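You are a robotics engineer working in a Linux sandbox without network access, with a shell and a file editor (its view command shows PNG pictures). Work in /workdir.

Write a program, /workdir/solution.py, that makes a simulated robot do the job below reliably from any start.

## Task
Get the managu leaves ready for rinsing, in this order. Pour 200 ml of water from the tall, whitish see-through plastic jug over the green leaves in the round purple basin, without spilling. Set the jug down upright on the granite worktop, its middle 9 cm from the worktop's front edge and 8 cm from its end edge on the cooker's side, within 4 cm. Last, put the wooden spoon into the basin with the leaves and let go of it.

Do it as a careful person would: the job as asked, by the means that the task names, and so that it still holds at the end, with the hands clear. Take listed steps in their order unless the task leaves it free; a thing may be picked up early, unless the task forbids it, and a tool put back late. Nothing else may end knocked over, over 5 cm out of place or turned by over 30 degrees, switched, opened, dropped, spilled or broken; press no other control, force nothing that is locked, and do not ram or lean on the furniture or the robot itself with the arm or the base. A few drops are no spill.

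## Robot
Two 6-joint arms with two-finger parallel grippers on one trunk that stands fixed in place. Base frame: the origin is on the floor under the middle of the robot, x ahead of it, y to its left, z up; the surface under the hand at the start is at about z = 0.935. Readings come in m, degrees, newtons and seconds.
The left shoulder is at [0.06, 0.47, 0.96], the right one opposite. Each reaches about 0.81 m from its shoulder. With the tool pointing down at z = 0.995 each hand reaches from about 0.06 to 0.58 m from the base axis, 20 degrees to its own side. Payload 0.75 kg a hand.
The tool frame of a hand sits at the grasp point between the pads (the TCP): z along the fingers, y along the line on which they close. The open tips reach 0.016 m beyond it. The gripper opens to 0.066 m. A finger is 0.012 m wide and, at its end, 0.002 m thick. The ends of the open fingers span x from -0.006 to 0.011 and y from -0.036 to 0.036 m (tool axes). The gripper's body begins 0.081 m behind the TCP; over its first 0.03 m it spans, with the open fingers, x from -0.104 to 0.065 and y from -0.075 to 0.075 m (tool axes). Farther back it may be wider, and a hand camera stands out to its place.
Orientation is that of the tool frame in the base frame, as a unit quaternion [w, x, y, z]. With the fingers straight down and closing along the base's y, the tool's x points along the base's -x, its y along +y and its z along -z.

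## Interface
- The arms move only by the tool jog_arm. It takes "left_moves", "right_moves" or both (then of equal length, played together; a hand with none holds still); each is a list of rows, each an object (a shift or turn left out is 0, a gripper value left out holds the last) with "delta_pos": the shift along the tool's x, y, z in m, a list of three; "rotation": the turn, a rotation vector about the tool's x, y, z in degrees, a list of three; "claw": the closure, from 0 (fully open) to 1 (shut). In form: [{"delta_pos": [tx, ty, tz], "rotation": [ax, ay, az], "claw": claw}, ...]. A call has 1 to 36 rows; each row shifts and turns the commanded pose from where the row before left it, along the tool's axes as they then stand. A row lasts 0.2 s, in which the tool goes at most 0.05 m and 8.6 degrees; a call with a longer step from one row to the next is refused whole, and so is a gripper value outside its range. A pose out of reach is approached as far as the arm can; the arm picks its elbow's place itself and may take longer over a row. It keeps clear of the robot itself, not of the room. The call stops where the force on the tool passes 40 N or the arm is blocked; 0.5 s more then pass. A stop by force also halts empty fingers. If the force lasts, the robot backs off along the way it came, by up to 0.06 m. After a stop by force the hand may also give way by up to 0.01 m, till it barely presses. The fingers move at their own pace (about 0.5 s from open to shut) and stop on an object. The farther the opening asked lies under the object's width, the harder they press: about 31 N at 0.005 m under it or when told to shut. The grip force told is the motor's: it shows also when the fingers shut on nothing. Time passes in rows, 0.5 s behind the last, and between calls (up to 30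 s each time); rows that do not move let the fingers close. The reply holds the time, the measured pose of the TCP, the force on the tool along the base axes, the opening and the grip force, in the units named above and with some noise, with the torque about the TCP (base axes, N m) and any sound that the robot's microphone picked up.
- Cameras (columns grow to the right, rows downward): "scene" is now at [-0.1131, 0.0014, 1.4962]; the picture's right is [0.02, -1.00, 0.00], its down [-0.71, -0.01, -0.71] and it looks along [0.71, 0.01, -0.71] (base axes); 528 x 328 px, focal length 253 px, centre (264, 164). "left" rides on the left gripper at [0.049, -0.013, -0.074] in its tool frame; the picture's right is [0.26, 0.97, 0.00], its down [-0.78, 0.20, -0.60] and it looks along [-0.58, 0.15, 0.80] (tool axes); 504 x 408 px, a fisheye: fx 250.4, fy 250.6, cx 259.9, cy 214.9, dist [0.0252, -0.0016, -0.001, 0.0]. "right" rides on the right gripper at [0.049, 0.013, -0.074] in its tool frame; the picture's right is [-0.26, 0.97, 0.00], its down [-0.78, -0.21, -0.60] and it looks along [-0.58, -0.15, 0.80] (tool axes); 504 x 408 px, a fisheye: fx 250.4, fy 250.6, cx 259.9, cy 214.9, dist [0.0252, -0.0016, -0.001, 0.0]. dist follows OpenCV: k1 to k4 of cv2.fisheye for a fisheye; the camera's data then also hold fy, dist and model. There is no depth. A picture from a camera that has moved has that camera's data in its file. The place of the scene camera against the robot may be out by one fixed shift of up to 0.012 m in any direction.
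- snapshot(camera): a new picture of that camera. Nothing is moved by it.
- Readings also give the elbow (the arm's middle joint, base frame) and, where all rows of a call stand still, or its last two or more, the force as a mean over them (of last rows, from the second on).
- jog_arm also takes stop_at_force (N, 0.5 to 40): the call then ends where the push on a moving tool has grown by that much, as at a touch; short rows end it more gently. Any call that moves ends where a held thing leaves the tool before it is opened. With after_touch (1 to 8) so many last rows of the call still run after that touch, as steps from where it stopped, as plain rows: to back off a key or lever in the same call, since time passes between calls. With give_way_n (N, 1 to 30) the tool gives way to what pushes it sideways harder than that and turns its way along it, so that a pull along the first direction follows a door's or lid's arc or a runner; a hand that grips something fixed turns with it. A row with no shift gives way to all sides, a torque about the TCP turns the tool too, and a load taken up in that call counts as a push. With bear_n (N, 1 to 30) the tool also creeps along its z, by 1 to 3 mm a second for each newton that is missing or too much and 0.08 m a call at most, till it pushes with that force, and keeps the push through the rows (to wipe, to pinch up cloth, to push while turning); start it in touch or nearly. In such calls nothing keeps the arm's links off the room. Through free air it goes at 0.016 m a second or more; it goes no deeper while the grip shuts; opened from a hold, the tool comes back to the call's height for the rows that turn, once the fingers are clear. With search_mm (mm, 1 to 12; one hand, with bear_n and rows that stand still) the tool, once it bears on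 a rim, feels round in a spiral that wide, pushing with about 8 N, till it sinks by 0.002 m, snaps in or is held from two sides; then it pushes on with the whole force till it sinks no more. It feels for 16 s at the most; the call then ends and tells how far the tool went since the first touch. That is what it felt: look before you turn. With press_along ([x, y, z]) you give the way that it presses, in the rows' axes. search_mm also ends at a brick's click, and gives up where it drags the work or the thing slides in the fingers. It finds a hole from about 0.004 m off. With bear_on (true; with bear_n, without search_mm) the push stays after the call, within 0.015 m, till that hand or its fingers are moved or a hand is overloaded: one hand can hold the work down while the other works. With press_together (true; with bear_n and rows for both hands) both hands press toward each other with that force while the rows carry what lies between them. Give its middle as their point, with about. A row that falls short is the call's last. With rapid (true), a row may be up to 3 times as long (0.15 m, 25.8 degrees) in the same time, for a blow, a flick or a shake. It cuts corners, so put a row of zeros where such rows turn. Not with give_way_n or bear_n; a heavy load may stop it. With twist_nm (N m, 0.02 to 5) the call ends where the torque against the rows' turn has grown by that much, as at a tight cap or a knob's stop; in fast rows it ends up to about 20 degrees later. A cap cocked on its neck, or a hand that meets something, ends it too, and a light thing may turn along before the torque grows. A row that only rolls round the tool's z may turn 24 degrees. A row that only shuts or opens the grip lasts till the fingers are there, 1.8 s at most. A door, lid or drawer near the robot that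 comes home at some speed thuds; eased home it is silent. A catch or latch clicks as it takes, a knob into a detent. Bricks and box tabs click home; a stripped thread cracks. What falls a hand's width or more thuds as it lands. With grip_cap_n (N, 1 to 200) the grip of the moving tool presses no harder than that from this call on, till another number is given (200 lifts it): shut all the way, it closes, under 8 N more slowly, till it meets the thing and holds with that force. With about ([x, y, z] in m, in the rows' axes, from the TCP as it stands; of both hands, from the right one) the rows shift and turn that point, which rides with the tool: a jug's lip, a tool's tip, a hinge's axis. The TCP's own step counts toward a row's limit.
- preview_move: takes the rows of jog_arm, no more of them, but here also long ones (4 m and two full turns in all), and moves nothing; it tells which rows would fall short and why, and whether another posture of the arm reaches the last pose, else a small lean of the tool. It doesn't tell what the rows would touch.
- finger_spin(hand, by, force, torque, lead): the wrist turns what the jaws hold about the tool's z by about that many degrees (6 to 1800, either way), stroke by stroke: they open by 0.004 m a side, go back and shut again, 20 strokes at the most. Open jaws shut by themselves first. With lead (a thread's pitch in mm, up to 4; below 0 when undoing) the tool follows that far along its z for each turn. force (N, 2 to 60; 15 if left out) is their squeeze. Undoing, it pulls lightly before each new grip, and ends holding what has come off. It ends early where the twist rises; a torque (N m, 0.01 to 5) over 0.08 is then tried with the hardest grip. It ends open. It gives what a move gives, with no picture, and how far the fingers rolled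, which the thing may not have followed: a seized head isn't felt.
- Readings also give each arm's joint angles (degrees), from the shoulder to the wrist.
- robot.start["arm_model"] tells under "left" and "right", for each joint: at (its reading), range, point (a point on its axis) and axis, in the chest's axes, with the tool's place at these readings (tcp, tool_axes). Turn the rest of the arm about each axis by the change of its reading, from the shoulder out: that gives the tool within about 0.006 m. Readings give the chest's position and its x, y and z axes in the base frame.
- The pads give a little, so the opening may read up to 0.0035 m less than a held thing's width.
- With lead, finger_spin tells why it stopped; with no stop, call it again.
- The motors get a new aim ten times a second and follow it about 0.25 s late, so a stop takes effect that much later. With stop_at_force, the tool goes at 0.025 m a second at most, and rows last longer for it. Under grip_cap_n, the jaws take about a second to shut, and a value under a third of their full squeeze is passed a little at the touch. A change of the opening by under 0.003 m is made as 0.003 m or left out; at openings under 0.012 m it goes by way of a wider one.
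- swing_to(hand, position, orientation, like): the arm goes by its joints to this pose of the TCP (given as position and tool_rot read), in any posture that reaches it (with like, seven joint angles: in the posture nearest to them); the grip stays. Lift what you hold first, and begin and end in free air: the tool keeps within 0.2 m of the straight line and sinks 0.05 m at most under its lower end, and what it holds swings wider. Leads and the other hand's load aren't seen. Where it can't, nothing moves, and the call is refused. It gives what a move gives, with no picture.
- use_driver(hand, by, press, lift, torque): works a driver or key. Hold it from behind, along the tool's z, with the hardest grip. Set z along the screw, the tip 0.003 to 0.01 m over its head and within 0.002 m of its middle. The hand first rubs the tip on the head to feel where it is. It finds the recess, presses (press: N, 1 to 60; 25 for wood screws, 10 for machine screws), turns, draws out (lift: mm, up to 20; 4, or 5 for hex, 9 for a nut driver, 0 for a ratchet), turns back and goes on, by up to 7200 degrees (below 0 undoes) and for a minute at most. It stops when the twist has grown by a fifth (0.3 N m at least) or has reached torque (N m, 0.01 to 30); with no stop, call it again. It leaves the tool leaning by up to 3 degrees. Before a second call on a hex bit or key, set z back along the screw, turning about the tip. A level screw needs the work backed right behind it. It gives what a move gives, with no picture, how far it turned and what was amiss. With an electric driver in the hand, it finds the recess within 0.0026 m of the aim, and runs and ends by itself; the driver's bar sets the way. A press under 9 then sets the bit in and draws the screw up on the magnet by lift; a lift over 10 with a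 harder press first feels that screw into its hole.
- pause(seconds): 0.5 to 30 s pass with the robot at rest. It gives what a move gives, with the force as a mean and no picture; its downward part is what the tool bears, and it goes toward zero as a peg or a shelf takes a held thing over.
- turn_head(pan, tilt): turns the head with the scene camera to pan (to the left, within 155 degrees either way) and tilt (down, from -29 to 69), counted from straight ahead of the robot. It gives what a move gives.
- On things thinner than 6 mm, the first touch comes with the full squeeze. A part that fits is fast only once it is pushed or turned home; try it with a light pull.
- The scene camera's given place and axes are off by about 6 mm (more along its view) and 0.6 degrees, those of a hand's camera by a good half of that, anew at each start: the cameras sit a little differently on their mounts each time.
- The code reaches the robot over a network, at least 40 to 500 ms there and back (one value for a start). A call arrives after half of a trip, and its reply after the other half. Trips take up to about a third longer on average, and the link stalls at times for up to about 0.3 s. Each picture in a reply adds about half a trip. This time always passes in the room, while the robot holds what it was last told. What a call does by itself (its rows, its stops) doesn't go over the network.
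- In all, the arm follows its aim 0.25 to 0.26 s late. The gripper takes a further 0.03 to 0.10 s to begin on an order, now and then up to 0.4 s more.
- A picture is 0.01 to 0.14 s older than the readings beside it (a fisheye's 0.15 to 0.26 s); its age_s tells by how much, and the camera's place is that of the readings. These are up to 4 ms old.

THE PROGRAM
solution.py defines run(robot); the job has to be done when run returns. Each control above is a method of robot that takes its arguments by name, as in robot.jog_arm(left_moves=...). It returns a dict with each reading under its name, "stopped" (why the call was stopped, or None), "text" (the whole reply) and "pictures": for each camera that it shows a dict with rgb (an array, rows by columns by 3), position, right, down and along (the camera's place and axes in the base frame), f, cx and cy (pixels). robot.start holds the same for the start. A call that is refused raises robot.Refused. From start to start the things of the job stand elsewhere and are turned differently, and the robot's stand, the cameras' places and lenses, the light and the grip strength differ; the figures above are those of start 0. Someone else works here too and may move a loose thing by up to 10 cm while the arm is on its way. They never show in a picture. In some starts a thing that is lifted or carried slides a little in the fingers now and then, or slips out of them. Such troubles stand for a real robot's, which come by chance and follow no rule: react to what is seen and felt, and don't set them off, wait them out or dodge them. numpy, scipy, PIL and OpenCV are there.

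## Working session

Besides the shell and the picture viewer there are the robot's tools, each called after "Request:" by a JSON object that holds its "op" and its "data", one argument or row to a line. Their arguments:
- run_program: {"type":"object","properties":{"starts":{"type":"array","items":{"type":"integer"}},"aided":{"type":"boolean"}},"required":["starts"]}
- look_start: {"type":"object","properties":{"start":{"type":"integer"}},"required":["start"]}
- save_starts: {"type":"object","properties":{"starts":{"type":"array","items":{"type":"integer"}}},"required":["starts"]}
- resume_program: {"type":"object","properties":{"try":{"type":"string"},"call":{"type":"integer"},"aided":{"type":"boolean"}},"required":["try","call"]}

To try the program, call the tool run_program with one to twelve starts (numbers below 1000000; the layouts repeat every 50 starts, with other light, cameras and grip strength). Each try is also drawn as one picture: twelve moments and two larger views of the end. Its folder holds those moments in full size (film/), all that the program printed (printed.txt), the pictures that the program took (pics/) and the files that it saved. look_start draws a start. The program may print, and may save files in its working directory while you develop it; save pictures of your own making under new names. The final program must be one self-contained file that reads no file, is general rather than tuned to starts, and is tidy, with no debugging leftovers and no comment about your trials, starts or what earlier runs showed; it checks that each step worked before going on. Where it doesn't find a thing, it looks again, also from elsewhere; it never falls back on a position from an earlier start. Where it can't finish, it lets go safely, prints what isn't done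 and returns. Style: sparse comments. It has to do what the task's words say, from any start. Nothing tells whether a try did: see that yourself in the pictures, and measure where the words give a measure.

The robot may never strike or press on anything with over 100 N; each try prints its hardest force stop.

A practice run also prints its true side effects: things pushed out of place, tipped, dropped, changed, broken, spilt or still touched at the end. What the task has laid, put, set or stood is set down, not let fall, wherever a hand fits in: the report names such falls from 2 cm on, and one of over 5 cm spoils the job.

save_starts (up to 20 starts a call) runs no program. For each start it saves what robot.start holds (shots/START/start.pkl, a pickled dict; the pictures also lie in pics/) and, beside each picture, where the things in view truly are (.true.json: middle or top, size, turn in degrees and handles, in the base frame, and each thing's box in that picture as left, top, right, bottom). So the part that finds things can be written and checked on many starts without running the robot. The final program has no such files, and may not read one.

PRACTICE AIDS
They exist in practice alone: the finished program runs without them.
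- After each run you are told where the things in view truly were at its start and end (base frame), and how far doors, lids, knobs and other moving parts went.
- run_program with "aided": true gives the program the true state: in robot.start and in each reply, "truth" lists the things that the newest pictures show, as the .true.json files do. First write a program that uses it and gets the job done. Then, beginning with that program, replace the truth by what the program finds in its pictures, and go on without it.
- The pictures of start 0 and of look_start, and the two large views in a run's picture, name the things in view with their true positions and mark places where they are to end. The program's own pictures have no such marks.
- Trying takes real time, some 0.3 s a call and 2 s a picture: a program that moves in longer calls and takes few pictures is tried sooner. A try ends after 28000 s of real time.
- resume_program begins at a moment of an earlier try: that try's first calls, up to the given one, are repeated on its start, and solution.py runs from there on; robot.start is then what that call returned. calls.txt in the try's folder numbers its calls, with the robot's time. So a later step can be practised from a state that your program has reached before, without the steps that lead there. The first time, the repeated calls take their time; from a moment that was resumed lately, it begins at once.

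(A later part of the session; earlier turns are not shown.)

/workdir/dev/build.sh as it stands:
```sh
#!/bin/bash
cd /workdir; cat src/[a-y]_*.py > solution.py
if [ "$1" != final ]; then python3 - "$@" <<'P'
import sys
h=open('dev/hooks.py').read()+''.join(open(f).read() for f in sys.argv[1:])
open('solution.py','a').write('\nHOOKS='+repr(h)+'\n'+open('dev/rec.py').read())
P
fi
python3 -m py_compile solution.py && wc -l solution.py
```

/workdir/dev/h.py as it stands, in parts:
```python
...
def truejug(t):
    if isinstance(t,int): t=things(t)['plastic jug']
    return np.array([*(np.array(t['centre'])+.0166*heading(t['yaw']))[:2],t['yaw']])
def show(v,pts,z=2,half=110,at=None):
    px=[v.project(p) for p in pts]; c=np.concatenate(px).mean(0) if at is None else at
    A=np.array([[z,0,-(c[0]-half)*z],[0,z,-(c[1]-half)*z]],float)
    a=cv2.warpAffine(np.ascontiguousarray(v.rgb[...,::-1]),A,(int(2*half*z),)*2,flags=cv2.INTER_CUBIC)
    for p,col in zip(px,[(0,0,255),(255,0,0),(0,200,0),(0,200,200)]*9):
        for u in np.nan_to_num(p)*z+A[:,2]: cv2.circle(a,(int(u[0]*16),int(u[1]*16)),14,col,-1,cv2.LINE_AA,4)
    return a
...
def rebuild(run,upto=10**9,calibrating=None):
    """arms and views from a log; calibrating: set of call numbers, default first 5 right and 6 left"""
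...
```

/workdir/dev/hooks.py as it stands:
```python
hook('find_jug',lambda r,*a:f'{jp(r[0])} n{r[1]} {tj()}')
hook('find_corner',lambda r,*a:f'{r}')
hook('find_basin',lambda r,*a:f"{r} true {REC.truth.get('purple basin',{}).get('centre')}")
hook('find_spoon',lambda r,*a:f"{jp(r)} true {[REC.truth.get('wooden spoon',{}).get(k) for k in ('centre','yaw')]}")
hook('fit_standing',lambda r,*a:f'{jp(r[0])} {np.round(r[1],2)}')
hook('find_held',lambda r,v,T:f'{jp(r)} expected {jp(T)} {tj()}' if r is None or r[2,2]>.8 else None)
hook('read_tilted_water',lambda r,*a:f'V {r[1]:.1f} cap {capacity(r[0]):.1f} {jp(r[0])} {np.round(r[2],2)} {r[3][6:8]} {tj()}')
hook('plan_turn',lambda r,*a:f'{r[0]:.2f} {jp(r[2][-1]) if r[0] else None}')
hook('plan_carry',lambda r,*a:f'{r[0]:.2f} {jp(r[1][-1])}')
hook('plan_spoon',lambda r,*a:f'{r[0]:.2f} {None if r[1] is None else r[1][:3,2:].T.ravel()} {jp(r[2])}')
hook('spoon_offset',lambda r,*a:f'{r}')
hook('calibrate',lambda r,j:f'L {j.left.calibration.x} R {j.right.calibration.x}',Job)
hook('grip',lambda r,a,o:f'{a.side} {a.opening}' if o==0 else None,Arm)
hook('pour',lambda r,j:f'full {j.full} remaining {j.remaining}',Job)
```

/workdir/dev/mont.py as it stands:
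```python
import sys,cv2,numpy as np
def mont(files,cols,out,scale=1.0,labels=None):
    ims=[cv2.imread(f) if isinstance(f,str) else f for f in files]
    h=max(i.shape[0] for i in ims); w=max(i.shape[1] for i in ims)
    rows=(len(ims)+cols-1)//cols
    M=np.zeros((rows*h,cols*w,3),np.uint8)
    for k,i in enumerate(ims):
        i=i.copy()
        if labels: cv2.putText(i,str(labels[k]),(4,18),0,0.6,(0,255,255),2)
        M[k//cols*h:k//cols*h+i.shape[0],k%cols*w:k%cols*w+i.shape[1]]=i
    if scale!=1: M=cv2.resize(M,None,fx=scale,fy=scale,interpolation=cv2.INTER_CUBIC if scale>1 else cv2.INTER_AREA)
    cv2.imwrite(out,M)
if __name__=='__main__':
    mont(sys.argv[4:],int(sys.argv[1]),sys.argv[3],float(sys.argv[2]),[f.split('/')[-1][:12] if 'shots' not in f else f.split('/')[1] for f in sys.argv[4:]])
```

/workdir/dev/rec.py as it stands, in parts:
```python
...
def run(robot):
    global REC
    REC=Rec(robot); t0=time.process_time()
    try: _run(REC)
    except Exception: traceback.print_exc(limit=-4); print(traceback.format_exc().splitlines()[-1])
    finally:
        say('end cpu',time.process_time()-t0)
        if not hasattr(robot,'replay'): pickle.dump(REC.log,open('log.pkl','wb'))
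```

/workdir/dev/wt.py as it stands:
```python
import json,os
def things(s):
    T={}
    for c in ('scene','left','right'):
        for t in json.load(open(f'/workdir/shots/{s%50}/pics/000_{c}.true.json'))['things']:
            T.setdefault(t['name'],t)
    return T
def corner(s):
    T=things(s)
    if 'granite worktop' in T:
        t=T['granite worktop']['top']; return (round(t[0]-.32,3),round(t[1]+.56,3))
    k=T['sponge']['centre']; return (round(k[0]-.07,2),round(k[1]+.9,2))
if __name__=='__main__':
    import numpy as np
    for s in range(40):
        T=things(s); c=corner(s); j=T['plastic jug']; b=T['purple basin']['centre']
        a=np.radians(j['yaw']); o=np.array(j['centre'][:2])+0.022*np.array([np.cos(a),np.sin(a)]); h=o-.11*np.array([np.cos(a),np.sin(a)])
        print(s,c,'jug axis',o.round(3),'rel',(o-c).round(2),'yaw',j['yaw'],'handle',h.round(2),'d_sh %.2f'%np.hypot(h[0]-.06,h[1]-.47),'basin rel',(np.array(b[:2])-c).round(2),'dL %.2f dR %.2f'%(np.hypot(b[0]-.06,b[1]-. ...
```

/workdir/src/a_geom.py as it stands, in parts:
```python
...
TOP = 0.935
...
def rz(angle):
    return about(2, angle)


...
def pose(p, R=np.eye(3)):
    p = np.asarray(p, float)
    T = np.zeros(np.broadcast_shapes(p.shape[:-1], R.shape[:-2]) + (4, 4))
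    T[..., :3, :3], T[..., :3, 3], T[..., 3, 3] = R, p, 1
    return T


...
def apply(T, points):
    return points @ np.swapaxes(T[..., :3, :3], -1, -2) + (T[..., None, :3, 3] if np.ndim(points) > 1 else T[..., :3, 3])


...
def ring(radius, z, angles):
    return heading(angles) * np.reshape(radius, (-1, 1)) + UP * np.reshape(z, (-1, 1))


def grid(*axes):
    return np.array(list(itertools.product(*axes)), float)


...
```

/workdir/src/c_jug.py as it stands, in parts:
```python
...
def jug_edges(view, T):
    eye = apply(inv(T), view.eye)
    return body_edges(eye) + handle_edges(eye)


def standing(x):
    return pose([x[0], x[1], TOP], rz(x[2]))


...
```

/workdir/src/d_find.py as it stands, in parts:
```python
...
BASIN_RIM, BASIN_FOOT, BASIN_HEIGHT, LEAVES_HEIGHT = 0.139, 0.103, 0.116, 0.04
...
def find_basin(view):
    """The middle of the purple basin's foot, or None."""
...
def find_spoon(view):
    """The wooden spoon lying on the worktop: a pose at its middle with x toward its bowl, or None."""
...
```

```bash
cd /workdir; cat src/g_job.py
```

```text
# ---------------------------------------------------------------- the job

WATER = 200.0
GOAL = np.array([0.09, -0.08, 0.0])
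LEANS = (16, 8, 0)


def eyes_round(middle, radii, heights, bearings=range(0, 360, 30)):
    radius, height, bearing = grid(radii, heights, bearings).T
    return middle + ring(radius, height, bearing)


def apart(A, B):
    """How far the jug's points lie apart at these two poses, at the most."""
    return np.linalg.norm(apply(A, JUG_POINTS) - apply(B, JUG_POINTS), axis=1).max()


class Job:
    def __init__(self, robot):
        self.robot = robot
        self.room = Room()
        self.left, self.right = (Arm(robot, side, self.room) for side in ("left", "right"))
        self.grip = None
        self.full = self.remaining = None

    # ---- looking

    def scene(self, find, what):
        """What find makes of the scene camera's picture; the head is turned until it makes something of it."""
        for head in (None, (0, 45), (18, 48), (-18, 48), (0, 34)):
            if head:
                self.robot.turn_head(pan=head[0], tilt=head[1])
            found = find(View(self.robot.snapshot(camera="scene")["pictures"]["scene"]))
            if found is not None:
                return found
        raise Trouble(f"{what} is not in sight")

    def look_round(self):
        def find(view):
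            found = find_basin(view), spot_jug(view), find_corner([view])
            return None if any(thing is None for thing in found) else found

        self.room.basin, place, corner = self.scene(find, "the basin, the jug or the worktop's edge")
        self.room.jug, self.room.jug_turn_known = pose(place), False
        if self.room.corner is None:
            self.room.corner = corner

    def calibrate(self):
        room = self.room
        self.look_round()
        beside = np.array([room.corner[0] + 0.16, room.basin[1] - 0.24, TOP])
        list(self.right.survey(beside, eyes_round(beside, (0.05, 0.15), (0.24, 0.32)), 5))
        self.right.travel(self.right.home)
        self.find_jug(6)
        for _ in range(3):
            corner = find_corner(self.left.calibration.views)
            if corner is not None and abs(corner[0] - room.corner[0]) < 0.06:
                room.corner = corner
                return
            list(self.left.survey(room.corner, eyes_round(room.corner, (0.05, 0.15), (0.25, 0.35)), 2))
        raise Trouble("the worktop's corner is not in sight")

    def find_jug(self, count=3):
        room, views = self.room, []
        for _ in range(4):
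            place = room.jug[:3, 3]
            eyes = eyes_round(place, (0.08, 0.16, 0.24), (0.28, 0.34, 0.4))
            for view in self.left.survey(place + 0.12 * UP, eyes, count):
                views.append(view)
                seen = spot_jug(view, place, 0.13)
                if seen is not None and np.linalg.norm(seen - place) > 0.04:
                    room.jug, room.jug_turn_known = pose(seen), False
                    break
            jug, agreeing = find_jug(views, room.jug[:3, 3])
            if agreeing >= 3:
                room.jug, room.jug_turn_known = jug, True
                return
            if jug is None:
                self.left.travel(self.left.home)
                self.look_round()
            count = 3 - agreeing
        raise Trouble("the jug does not stand in sight")

    def watch_jug(self, jugs):
        """Point the right camera at these poses of the upright jug."""
        place = jugs[:, :3, 3].mean(0)
        eyes = eyes_round(place, (0.3, 0.36, 0.42), (0.26, 0.32), range(-140, -69, 10))
        self.right.watch(apply(jugs, JUG_POINTS[::3]).reshape(-1, 3), eyes)

    def see_basin(self, view):
        basin = find_basin(view)
        self.room.basin = self.scene(find_basin, "the basin") if basin is None else basin

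    def see_held(self, view):
        """The held jug's pose; notes how it now sits in the hand."""
        jug = find_held(view, self.left.tool @ inv(self.grip))
        if jug is None:
            raise Trouble("the jug does not show in the hand")
        self.grip = inv(jug) @ self.left.tool
        return jug

    # ---- the jug

    def goal_poses(self):
        """The jug at its goal, turned in all ways; its middle lies a little toward the handle."""
        turns = rz(np.arange(-200.0, 0.0, 10.0))
        return pose(self.room.corner + GOAL + 0.008 * turns[..., 0], turns)

    def rate_grips(self):
        """A function that tells, for standing jugs, the ease of the whole job with each grip on the handle."""
        left, room = self.left, self.room
        grips = [handle_grip(lean) for lean in LEANS]
        onward = [min(plan_pour(left, room, g)[0], taking_ease(left, room, self.goal_poses(), g).max()) for g in grips]
        return lambda jugs: np.array([np.minimum(taking_ease(left, room, jugs, g), e) for g, e in zip(grips, onward)]), max(onward)

    def turn_jug(self, rate):
        """Take the jug by its rim and stand it so that its handle can be taken."""
        left, room = self.left, self.room
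        here, goal = room.jug[:3, 3] * [1, 1, 0] + TOP * UP, room.corner + GOAL
        places = np.array([here, (here + goal) / 2, goal, goal + [0.06, 0, 0], goal + [0.12, 0, 0]])
        places = places[np.all((places - room.corner)[:, :2] * [1, -1] > 0.065, 1)]
        ease, grip, path = plan_turn(left, room, places, lambda jugs: rate(jugs).max(0))
        if ease < 0.1:
            raise Trouble("the jug cannot be turned to the hand")
        left.grip(RIM_OPENING)
        above = backed(room.jug @ grip, 0.06)
        left.travel(left.calibration.readings(above))
        left.settle(above, 0.003)
        jug, shares = fit_standing([left.look()], room.jug)
        if shares[0] < 0.4 or apart(jug, room.jug) > 0.015:
            return
        take = room.jug @ grip
        left.move(backed(take, 0.035), step=0.015)
        left.settle(backed(take, 0.035))
        left.move(take, step=0.01)
        left.settle(take, 0.003, 1)
        left.grip(0)
        path = path @ inv(room.jug) @ left.tool
        room.jug, room.jug_turn_known = shifted(path[-1] @ inv(left.tool) @ room.jug, -HOVER * UP), False
        try:
            left.move(path[0], step=0.006)
            left.move(*path[1:], step=0.012, turn=4)
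            left.move(shifted(path[-1], -(HOVER + 0.002) * UP), step=0.005, rest=2)
        finally:
            left.grip(RIM_OPENING)
            left.move(backed(left.tool, 0.06), step=0.015)

    def take_jug(self):
        """Hold the jug by its handle, a little above the worktop."""
        left, right, room = self.left, self.right, self.room
        for _ in range(3):
            rate, top = self.rate_grips()
            ease = rate(room.jug[None])[:, 0] - 0.1 * (np.array(LEANS) != 8)
            if ease.max() > 0.55 * top:
                break
            self.turn_jug(rate)
            left.grip(FULL_OPENING)
            self.find_jug()
        if ease.max() < 0.1:
            raise Trouble("the jug's handle is out of reach")
        take = room.jug @ handle_grip(LEANS[np.argmax(ease)])
        left.grip(HANDLE_OPENING)
        right.grip(0.012)
        self.watch_jug(np.array([room.jug, shifted(room.jug, HOVER * UP)]))
        view = right.look()
        place = spot_jug(view, room.jug[:3, 3], 0.025)
        jug, shares = fit_standing([view], room.jug if place is None else pose(place, room.jug[:3, :3]))
        if shares[0] < 0.4 or apart(jug, room.jug) > 0.025:
            raise Trouble("the jug is not where it was")
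        right.calibration.x[6:9] += (room.jug - jug)[:3, 3]
        self.see_basin(right.calibration.place(view))
        left.travel(left.calibration.readings(backed(take, STAND_OFF)))
        left.settle(backed(take, STAND_OFF), 0.003)
        left.move(backed(take, 0.04), step=0.012)
        left.settle(backed(take, 0.04))
        jug, shares = fit_standing([right.look()], room.jug)
        if shares[0] < 0.3 or np.linalg.norm((jug - room.jug)[:3, 3]) > 0.005:
            left.move(backed(take, STAND_OFF), step=0.015)
            raise Trouble("the jug is not where it was")
        left.move(take, step=0.01)
        left.settle(take, 0.002, 2)
        left.grip(0)
        self.grip = inv(room.jug) @ left.tool
        if not 0.007 < left.opening < 0.026:
            raise Trouble("the fingers missed the jug's handle")
        left.move(shifted(left.tool, (HOVER + 0.008) * UP), step=0.006, rest=3)
        self.see_held(right.look())

    def carry(self, ends):
        ease, path = plan_carry(self.left, self.room, self.left.tool @ inv(self.grip), ends, self.grip)
        if ease < 0.05:
            raise Trouble("there is no free way for the jug")
        self.left.move(*(path[1:] @ self.grip), step=0.012, turn=3, rest=2)
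        return path[-1]

    def tip(self, spot, bearing, to, **pace):
        """Tip the jug along its way, from the tilt that it has to this one."""
        now = tilt_of(self.left.tool @ inv(self.grip))
        self.left.move(*(pouring(spot, bearing, np.linspace(now, to, 2 + int(abs(to - now) / 5))[1:]) @ self.grip), **pace)

    def read_water(self, volumes):
        for _ in range(3):
            view = self.right.look()
            jug, volume, shares, _ = read_tilted_water(view, self.see_held(view), volumes)
            if min(shares) > 0.6:
                self.grip = inv(jug) @ self.left.tool
                return jug, volume, view
        raise Trouble("the water in the jug cannot be seen")

    def pour(self):
        left, right, room = self.left, self.right, self.room
        ease, spot, bearing = plan_pour(left, room, self.grip)
        if ease < 0.05:
            raise Trouble("the basin is out of reach")
        self.carry(pouring(spot, bearing, np.zeros(1)))
        tipped = pouring(spot, bearing, np.array([58.0, 84.0]))
        room.jug, room.jug_turn_known = pose(spot - 0.05 * heading(bearing)), False
        eyes = eyes_round(apply(tipped[0], LIP), (0.15, 0.18), (0.17, 0.2), bearing + np.arange(-24, 25, 8))
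        right.watch(apply(tipped, rim_points(np.arange(0, 360, 20.0))).reshape(-1, 3), eyes)
        self.tip(spot, bearing, 58, step=0.012, turn=2.5, rest=8)
        jug, volume, view = self.read_water(np.arange(60, 700, 12))
        readings = [volume]
        onset = tilt_to_keep(volume)
        for short in (8, 5, 3):
            self.tip(spot, bearing, onset - short, step=0.004, turn=1, rest=8)
            jug, volume, view = self.read_water(np.mean(readings) + np.arange(-60, 61, 10))
            readings.append(volume)
        if self.full is None:
            self.full = np.mean(readings)
        for _ in range(25):
            excess = volume - (self.full - WATER)
            if excess < 5:
                break
            turn = tilt_to_keep(volume - min(0.6 * excess + 3, 45)) - tilt_to_keep(capacity(jug))
            hinge = pose(apply(jug, LIP), rz(bearing))
            left.move(hinge @ pose(np.zeros(3), ry(np.clip(turn, 0.15, 2))) @ inv(hinge) @ left.tool, turn=0.4, rest=16)
            jug, volume, view = self.read_water(volume + np.arange(-120, 31, 10))
        self.remaining = volume
        self.tip(spot, bearing, 0, step=0.012, turn=2.5)
        room.jug = None

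    def set_jug_down(self):
        left, room = self.left, self.room
        goals = self.goal_poses()
        ease = taking_ease(left, room, goals, self.grip)
        hover = self.carry(shifted(goals[ease > min(0.8, ease.max() - 0.1)], HOVER * UP))
        room.jug, room.jug_turn_known = hover, True
        self.watch_jug(np.array([hover, shifted(hover, -HOVER * UP)]))
        for height in (0.012, -0.005):
            self.see_held(self.right.look())
            left.move(shifted(hover, (height - HOVER) * UP) @ self.grip, step=0.004, turn=1, rest=3)
        room.jug = self.see_held(self.right.look())
        self.let_jug_go()

    def let_jug_go(self):
        self.left.grip(0.034)
        self.grip = None
        self.left.move(backed(self.left.tool, STAND_OFF), step=0.012)

    # ---- the spoon

    def find_spoon(self):
        right, room = self.right, self.room
        room.spoon = self.scene(find_spoon, "the spoon")
        right.grip(FULL_OPENING)
        middle = room.spoon[:3, 3]
        views = list(right.survey(middle, eyes_round(middle, (0.05, 0.12), (0.22, 0.3)), 2))
        right.watch(apply(room.spoon, SPOON_POINTS), eyes_round(middle, (0.01, 0.08, 0.15), (0.24, 0.3)))
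        views.append(right.look(calibrate=True))
        spoon = find_spoon(views[-1])
        if spoon is None:
            raise Trouble("the spoon is not where it was")
        room.spoon = spoon
        room.map_free(views)
        right.watch(room.basin + ring(BASIN_RIM, BASIN_HEIGHT, np.arange(0, 360, 30.0)),
                    eyes_round(room.basin, (0.2, 0.28), (0.3, 0.36)))
        self.see_basin(right.look(calibrate=True))

    def spoon_clearance(self, grip):
        def clearance(q):
            points = apply(self.right.calibration.tool(q) @ inv(grip), SPOON_POINTS)
            over_floor = points[..., 0].mean(-1) - self.room.corner[0]
            gap = np.minimum(self.room.gap_at_spoon(points), points[..., 2] - TOP).min(-1)
            return np.minimum(np.minimum(gap, over_floor), self.right.clearance(q, self.room.gap_at_spoon, 0.015))
        return clearance

    def empty_clearance(self, q):
        return self.right.clearance(q, self.room.gap_at_spoon, SPOON_OPENING)

    def take_spoon(self, grip):
        right, room = self.right, self.room
        right.grip(SPOON_OPENING)
        before = backed(room.spoon @ grip, 0.05)
        right.travel(right.calibration.readings(before), self.empty_clearance)
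        right.settle(before, 0.002)
        offset = spoon_offset(right.look(), room.spoon)
        if offset is None or abs(offset) > 0.012:
            raise Trouble("the spoon is not where it was")
        room.spoon = room.spoon @ pose([0, offset, 0])
        take = room.spoon @ grip
        right.move(backed(take, 0.02), step=0.01)
        right.settle(backed(take, 0.02))
        right.move(shifted(take, -0.003 * UP), step=0.005, rest=2)
        right.grip(0)
        right.move(shifted(take, 0.03 * UP), step=0.008, rest=1)
        if not 0.005 < right.opening < 0.022:
            raise Trouble("the fingers missed the spoon")

    def lay_spoon(self, grip, spoon):
        right = self.right
        there = spoon @ grip
        right.travel(right.calibration.readings(shifted(there, 0.035 * UP)), self.spoon_clearance(grip), step=0.02, turn=5)
        right.settle(shifted(there, 0.02 * UP), 0.002)
        right.move(shifted(there, -0.002 * UP), step=0.005, rest=2)
        right.grip(0.026)
        right.move(backed(right.tool, 0.05), step=0.01)

    def put_spoon_in(self):
        right, room = self.right, self.room
        for _ in range(3):
            self.find_spoon()
            ease, grip, better = plan_spoon(right, room)
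            if grip is None:
                raise Trouble("the spoon is out of reach")
            self.take_spoon(grip)
            self.lay_spoon(grip, laying_ease(right, room, grip[None])[1][0] if better is None else better)
            right.travel(right.home, self.empty_clearance)
            if better is None:
                return


def run(robot):
    job = Job(robot)
    job.calibrate()
    job.take_jug()
    job.pour()
    job.set_jug_down()
    job.left.travel(job.left.home)
    job.right.travel(job.right.home)
    job.put_spoon_in()
```

```bash
cd /workdir; sed -i "s/if not hasattr(robot,'replay'): pickle/if type(robot).__name__!='Replay': pickle/" dev/rec.py; ls runs/011_start0 runs/010_start0; cat runs/011_start0/printed.txt | head -40; dev/build.sh
```

```text
runs/010_start0:
calls.txt
film
film.png
log.pkl
log2.pkl
pics
printed.txt
solution.py

runs/011_start0:
calls.txt
film
film.png
pics
printed.txt
solution.py
[1 0] find_basin [0.426 0.044 0.935] true [0.44, 0.039, 0.993]
[1 0] find_corner [0.276 0.402 0.935]
[24 51] fit_standing (0.4727 0.2955 0.9378 y-85.4 t0.1) [0.78 0.52 0.46 0.81 0.98 0.87]
[24 51] find_jug (0.4727 0.2955 0.9378 y-85.4 t0.1) n6 true(0.470 0.297 0.935 y-86 t0)
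[24 51] find_corner [0.298 0.396 0.935]
[24 51] calibrate L [-0.001 -0.024  0.118 -1.91  -2.995 -6.302  0.     0.     0.     0.    -0.002 -0.001  0.573  0.004  0.079] R [ 0.    -0.054  0.158  4.822 -0.158  3.373 -0.     0.     0.001 -0.     0.001 -0.001  0.048  0.062  0.027]
[28 62] fit_standing (0.4493 0.2946 0.9364 y-79.4 t0.1) [0.62]
Traceback (most recent call last):
  File "solution.py", line 1549, in run
    try: _run(REC)
         ~~~~^^^^^
  File "solution.py", line 1500, in run
    job.take_jug()
    ~~~~~~~~~~~~^^
  File "solution.py", line 1334, in take_jug
    raise Trouble("the jug is not where it was")
<run_path>.Trouble: the jug is not where it was
<run_path>.Trouble: the jug is not where it was
[28 62] end cpu 12.413
1553 solution.py
```

Request:
{"op": "run_program", "data": {
  "starts": [0],
  "aided": true
}}

```text
start 0: the program ran to its end; ended at 62 s after 28 calls; force stops 0; side effects: none; picture: runs/012_start0/film.png
truly, at the start (base frame, m): plastic jug middle [0.469, 0.314, 1.041], turned -86.0 degrees; purple basin middle [0.44, 0.039, 0.993], turned 88.0 degrees; granite worktop top [0.61, -0.18, 0.935], turned -180.0 degrees; wooden spoon middle [0.45, -0.25, 0.943], turned 180.0 degrees; sponge middle [0.36, -0.52, 0.951]; enamel mug middle [0.4, -0.4, 0.975], turned -140.0 degrees; cereal bowl middle [0.41, -0.66, 0.969], turned -180.0 degrees; enamel mug middle [0.53, -0.38, 0.975], turned -60.0 degrees; kettle switch middle [0.583, -0.647, 0.973], turned to 0.0 degrees (shut 0.0, open 14.0); kettle lid middle [0.681, -0.595, 1.15], turned to -0.0 degrees (shut 0.0, open 82.0); kettle middle [0.68, -0.623, 1.049], turned -90.0 degrees
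truly, at the end (base frame, m): plastic jug middle [0.469, 0.314, 1.041], turned -86.0 degrees; purple basin middle [0.44, 0.039, 0.993], turned 88.0 degrees; granite worktop top [0.61, -0.18, 0.935], turned -180.0 degrees; wooden spoon middle [0.45, -0.25, 0.943], turned 180.0 degrees; small plastic cup middle [0.646, -0.11, 0.986], turned 180.0 degrees; cutlery caddy middle [0.71, -0.118, 1.007], turned -180.0 degrees; oven mitt middle [0.725, 0.057, 0.954]; enamel mug middle [0.53, -0.38, 0.975], turned -60.0 degrees; enamel mug middle [0.4, -0.4, 0.975], turned -140.0 degrees
truly, parts that move: kettle switch turns from 0 (shut) to 14 (open) degrees: 0 at the start, 0 to 0 on the way, 0 at the end; kettle lid turns from 0 (shut) to 82 (open) degrees: -0 at the start, -0 to -0 on the way, -0 at the end; top counter drawer slides from 0 (shut) to 400 (open) mm: 0 at the start, 0 to 0 on the way, 0 at the end
[1 0] find_basin [0.426 0.044 0.935] true [0.44, 0.039, 0.993]
[1 0] find_corner [0.276 0.402 0.935]
[24 51] fit_standing (0.4727 0.2954 0.9387 y-85.4 t0.2) [0.81 0.53 0.46 0.78 0.96 0.94]
[24 51] find_jug (0.4727 0.2954 0.9387 y-85.4 t0.2) n6 true(0.470 0.297 0.935 y-86 t0)
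[24 51] find_corner [0.296 0.386 0.935]
[24 51] calibrate L [-0.002  0.017  0.048 -1.881 -3.041 -6.353 -0.     0.     0.001  0.001 -0.002 -0.001  0.449 -0.11   0.079] R [-0.    -0.036  0.13   4.943 -0.152  3.363  0.    -0.     0.    -0.     0.001 -0.001  0.081  0.058  0.027]
[28 62] fit_standing (0.4492 0.2952 0.9363 y-78.0 t0.1) [0.62]
Traceback (most recent call last):
  File "solution.py", line 1549, in run
    try: _run(REC)
         ~~~~^^^^^
  File "solution.py", line 1500, in run
    job.take_jug()
    ~~~~~~~~~~~~^^
  File "solution.py", line 1334, in take_jug
    raise Trouble("the jug is not where it was")
<run_path>.Trouble: the jug is not where it was
<run_path>.Trouble: the jug is not where it was
[28 62] end cpu 12.424
```

```bash
cd /workdir; ls runs/012_start0; cat > dev/t.py <<'E'
exec(open('/workdir/dev/h.py').read())
A,V,L=rebuild('012_start0')
print(V.keys())
v=V[28]
t=L[0][2]['truth']; T={x['name']:x for x in t}
tj=standing(truejug(T['plastic jug']))
fit=standing([0.4492,0.2952,-78])
print(v.eye, v.told[:3,3], v.T[:3,:3], A['right'].q)
b=np.array(T['purple basin']['centre']); b[2]=TOP
a=show(v,[apply(tj,jug_edges(v,tj).points),apply(fit,jug_edges(v,fit).points),b+ring(BASIN_RIM,BASIN_HEIGHT,np.arange(0,360,4.))],z=2,half=250,at=np.array([252,230]))
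cv2.imwrite('/tmp/a.png',a)
print(find_basin(v))
E
python3 dev/t.py
```

```text
calls.txt
film
film.png
log.pkl
pics
printed.txt
solution.py
dict_keys([1, 3, 5, 7, 9, 11, 14, 16, 18, 20, 22, 24, 28])
[ 0.3287 -0.0992  1.2076] [ 0.3337 -0.0876  1.196 ] [[-0.1826  0.6248  0.7592]
 [ 0.4267 -0.6453  0.6337]
 [ 0.8858  0.4396 -0.1488]] [43.1055  6.3721 80.5521 44.4692 40.3297  0.213 ]
[0.4281 0.0359 0.935 ]
```

View /tmp/a.png

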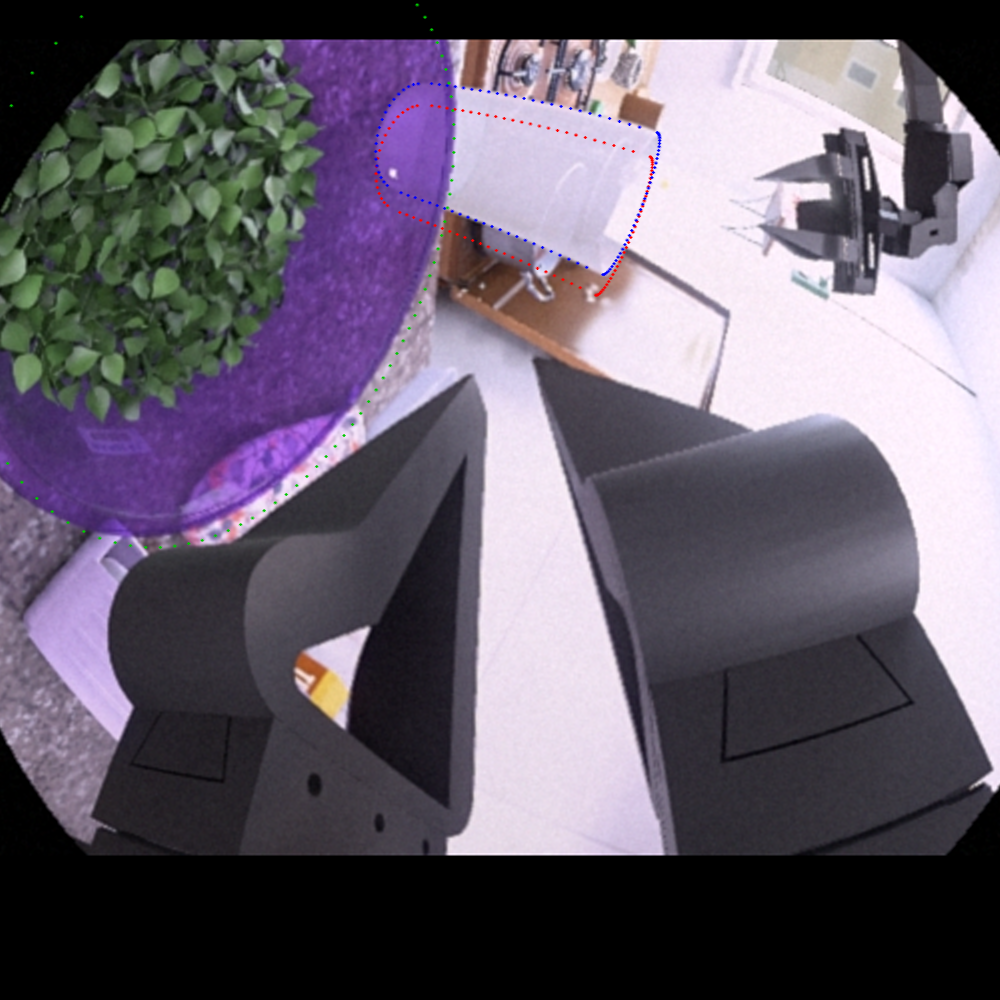

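```bash
cd /workdir; cat > dev/t.py <<'E'
exec(open('/workdir/dev/h.py').read())
A,V,L=rebuild('012_start0')
t=L[0][2]['truth']; T={x['name']:x for x in t}
c=A['right'].calibration
print(np.array(c.joints)); print(np.array(c.play)); print([(m[0],m[1],len(m[2][0])) for m in c.matches]); print(c.x)
b=np.array(T['purple basin']['centre']); b[2]=TOP
sp=pose(T['wooden spoon']['centre'],rz(T['wooden spoon']['yaw']))
ims=[]
for i in (3,5,7,9,11):
    v=V[i]
    print(i,find_basin(v),b, find_spoon(v)[:3,3] if find_spoon(v) is not None else None)
    ims.append(show(v,[apply(sp,grid(np.linspace(-.15,.15,20),[0],[0])),b+ring(BASIN_RIM,BASIN_HEIGHT,np.arange(0,360,4.))],z=1,half=250,at=np.array([252,230])))
cv2.imwrite('/tmp/a.png',mont(ims,3))
c=A['left'].calibration
print(np.array(c.joints)); print(np.array(c.play)); print([(m[0],m[1],len(m[2][0])) for m in c.matches]); print(c.x)
E
python3 dev/t.py; cat dev/mont.py
```

```text
[[ 31.1229   3.5933  62.5837  10.268  110.7991  12.8816]
 [ 57.7616   6.012   74.2204 -24.7489  92.5905  -4.7564]
 [ 26.8343 -13.3559 100.2723  11.636   68.6015  39.9271]
 [  0.4511  -7.5208  89.6146  46.3909  81.8594 108.278 ]
 [ 24.6747  17.9039  62.5321  20.3331  89.9958 130.52  ]]
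[[-0.0004 -0.0002  0.0004  0.0263 -0.0318 -0.0192]
 [ 0.0002 -0.0001  0.0007 -0.0149  0.0053 -0.0051]
 [-0.0001  0.0003 -0.0001 -0.0071 -0.0845  0.0644]
 [ 0.0002 -0.0001 -0.0008  0.0954  0.034  -0.0417]
 [ 0.0001  0.     -0.0001  0.0391  0.0728  0.0027]]
[(0, 1, 39), (0, 2, 39), (1, 2, 37), (2, 3, 39), (0, 3, 38), (1, 3, 36), (2, 4, 38), (0, 4, 36), (1, 4, 36), (3, 4, 35)]
[-0.     -0.0365  0.1302  4.943  -0.1522  3.3634 -0.      0.      0.0002 -0.0005  0.0006 -0.001   0.0814  0.0576  0.0273]
3 [0.421  0.0285 0.935 ] [0.44  0.039 0.935] [ 0.4453 -0.2517  0.941 ]
5 [0.4276 0.0359 0.935 ] [0.44  0.039 0.935] [ 0.4616 -0.2509  0.941 ]
7 [0.4243 0.0275 0.935 ] [0.44  0.039 0.935] [ 0.4453 -0.2518  0.941 ]
9 [0.4254 0.0265 0.935 ] [0.44  0.039 0.935] [ 0.4395 -0.2526  0.941 ]
11 [0.4283 0.0263 0.935 ] [0.44  0.039 0.935] [ 0.4371 -0.2523  0.941 ]
import sys,cv2,numpy as np
def mont(files,cols,out,scale=1.0,labels=None):
    ims=[cv2.imread(f) if isinstance(f,str) else f for f in files]
    h=max(i.shape[0] for i in ims); w=max(i.shape[1] for i in ims)
    rows=(len(ims)+cols-1)//cols
    M=np.zeros((rows*h,cols*w,3),np.uint8)
    for k,i in enumerate(ims):
        i=i.copy()
        if labels: cv2.putText(i,str(labels[k]),(4,18),0,0.6,(0,255,255),2)
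        M[k//cols*h:k//cols*h+i.shape[0],k%cols*w:k%cols*w+i.shape[1]]=i
    if scale!=1: M=cv2.resize(M,None,fx=scale,fy=scale,interpolation=cv2.INTER_CUBIC if scale>1 else cv2.INTER_AREA)
    cv2.imwrite(out,M)
if __name__=='__main__':
    mont(sys.argv[4:],int(sys.argv[1]),sys.argv[3],float(sys.argv[2]),[f.split('/')[-1][:12] if 'shots' not in f else f.split('/')[1] for f in sys.argv[4:]])Traceback (most recent call last):
  File "/workdir/dev/t.py", line 13, in <module>
    cv2.imwrite('/tmp/a.png',mont(ims,3))
                             ~~~~^^^^^^^
TypeError: mont() missing 1 required positional argument: 'out'
```

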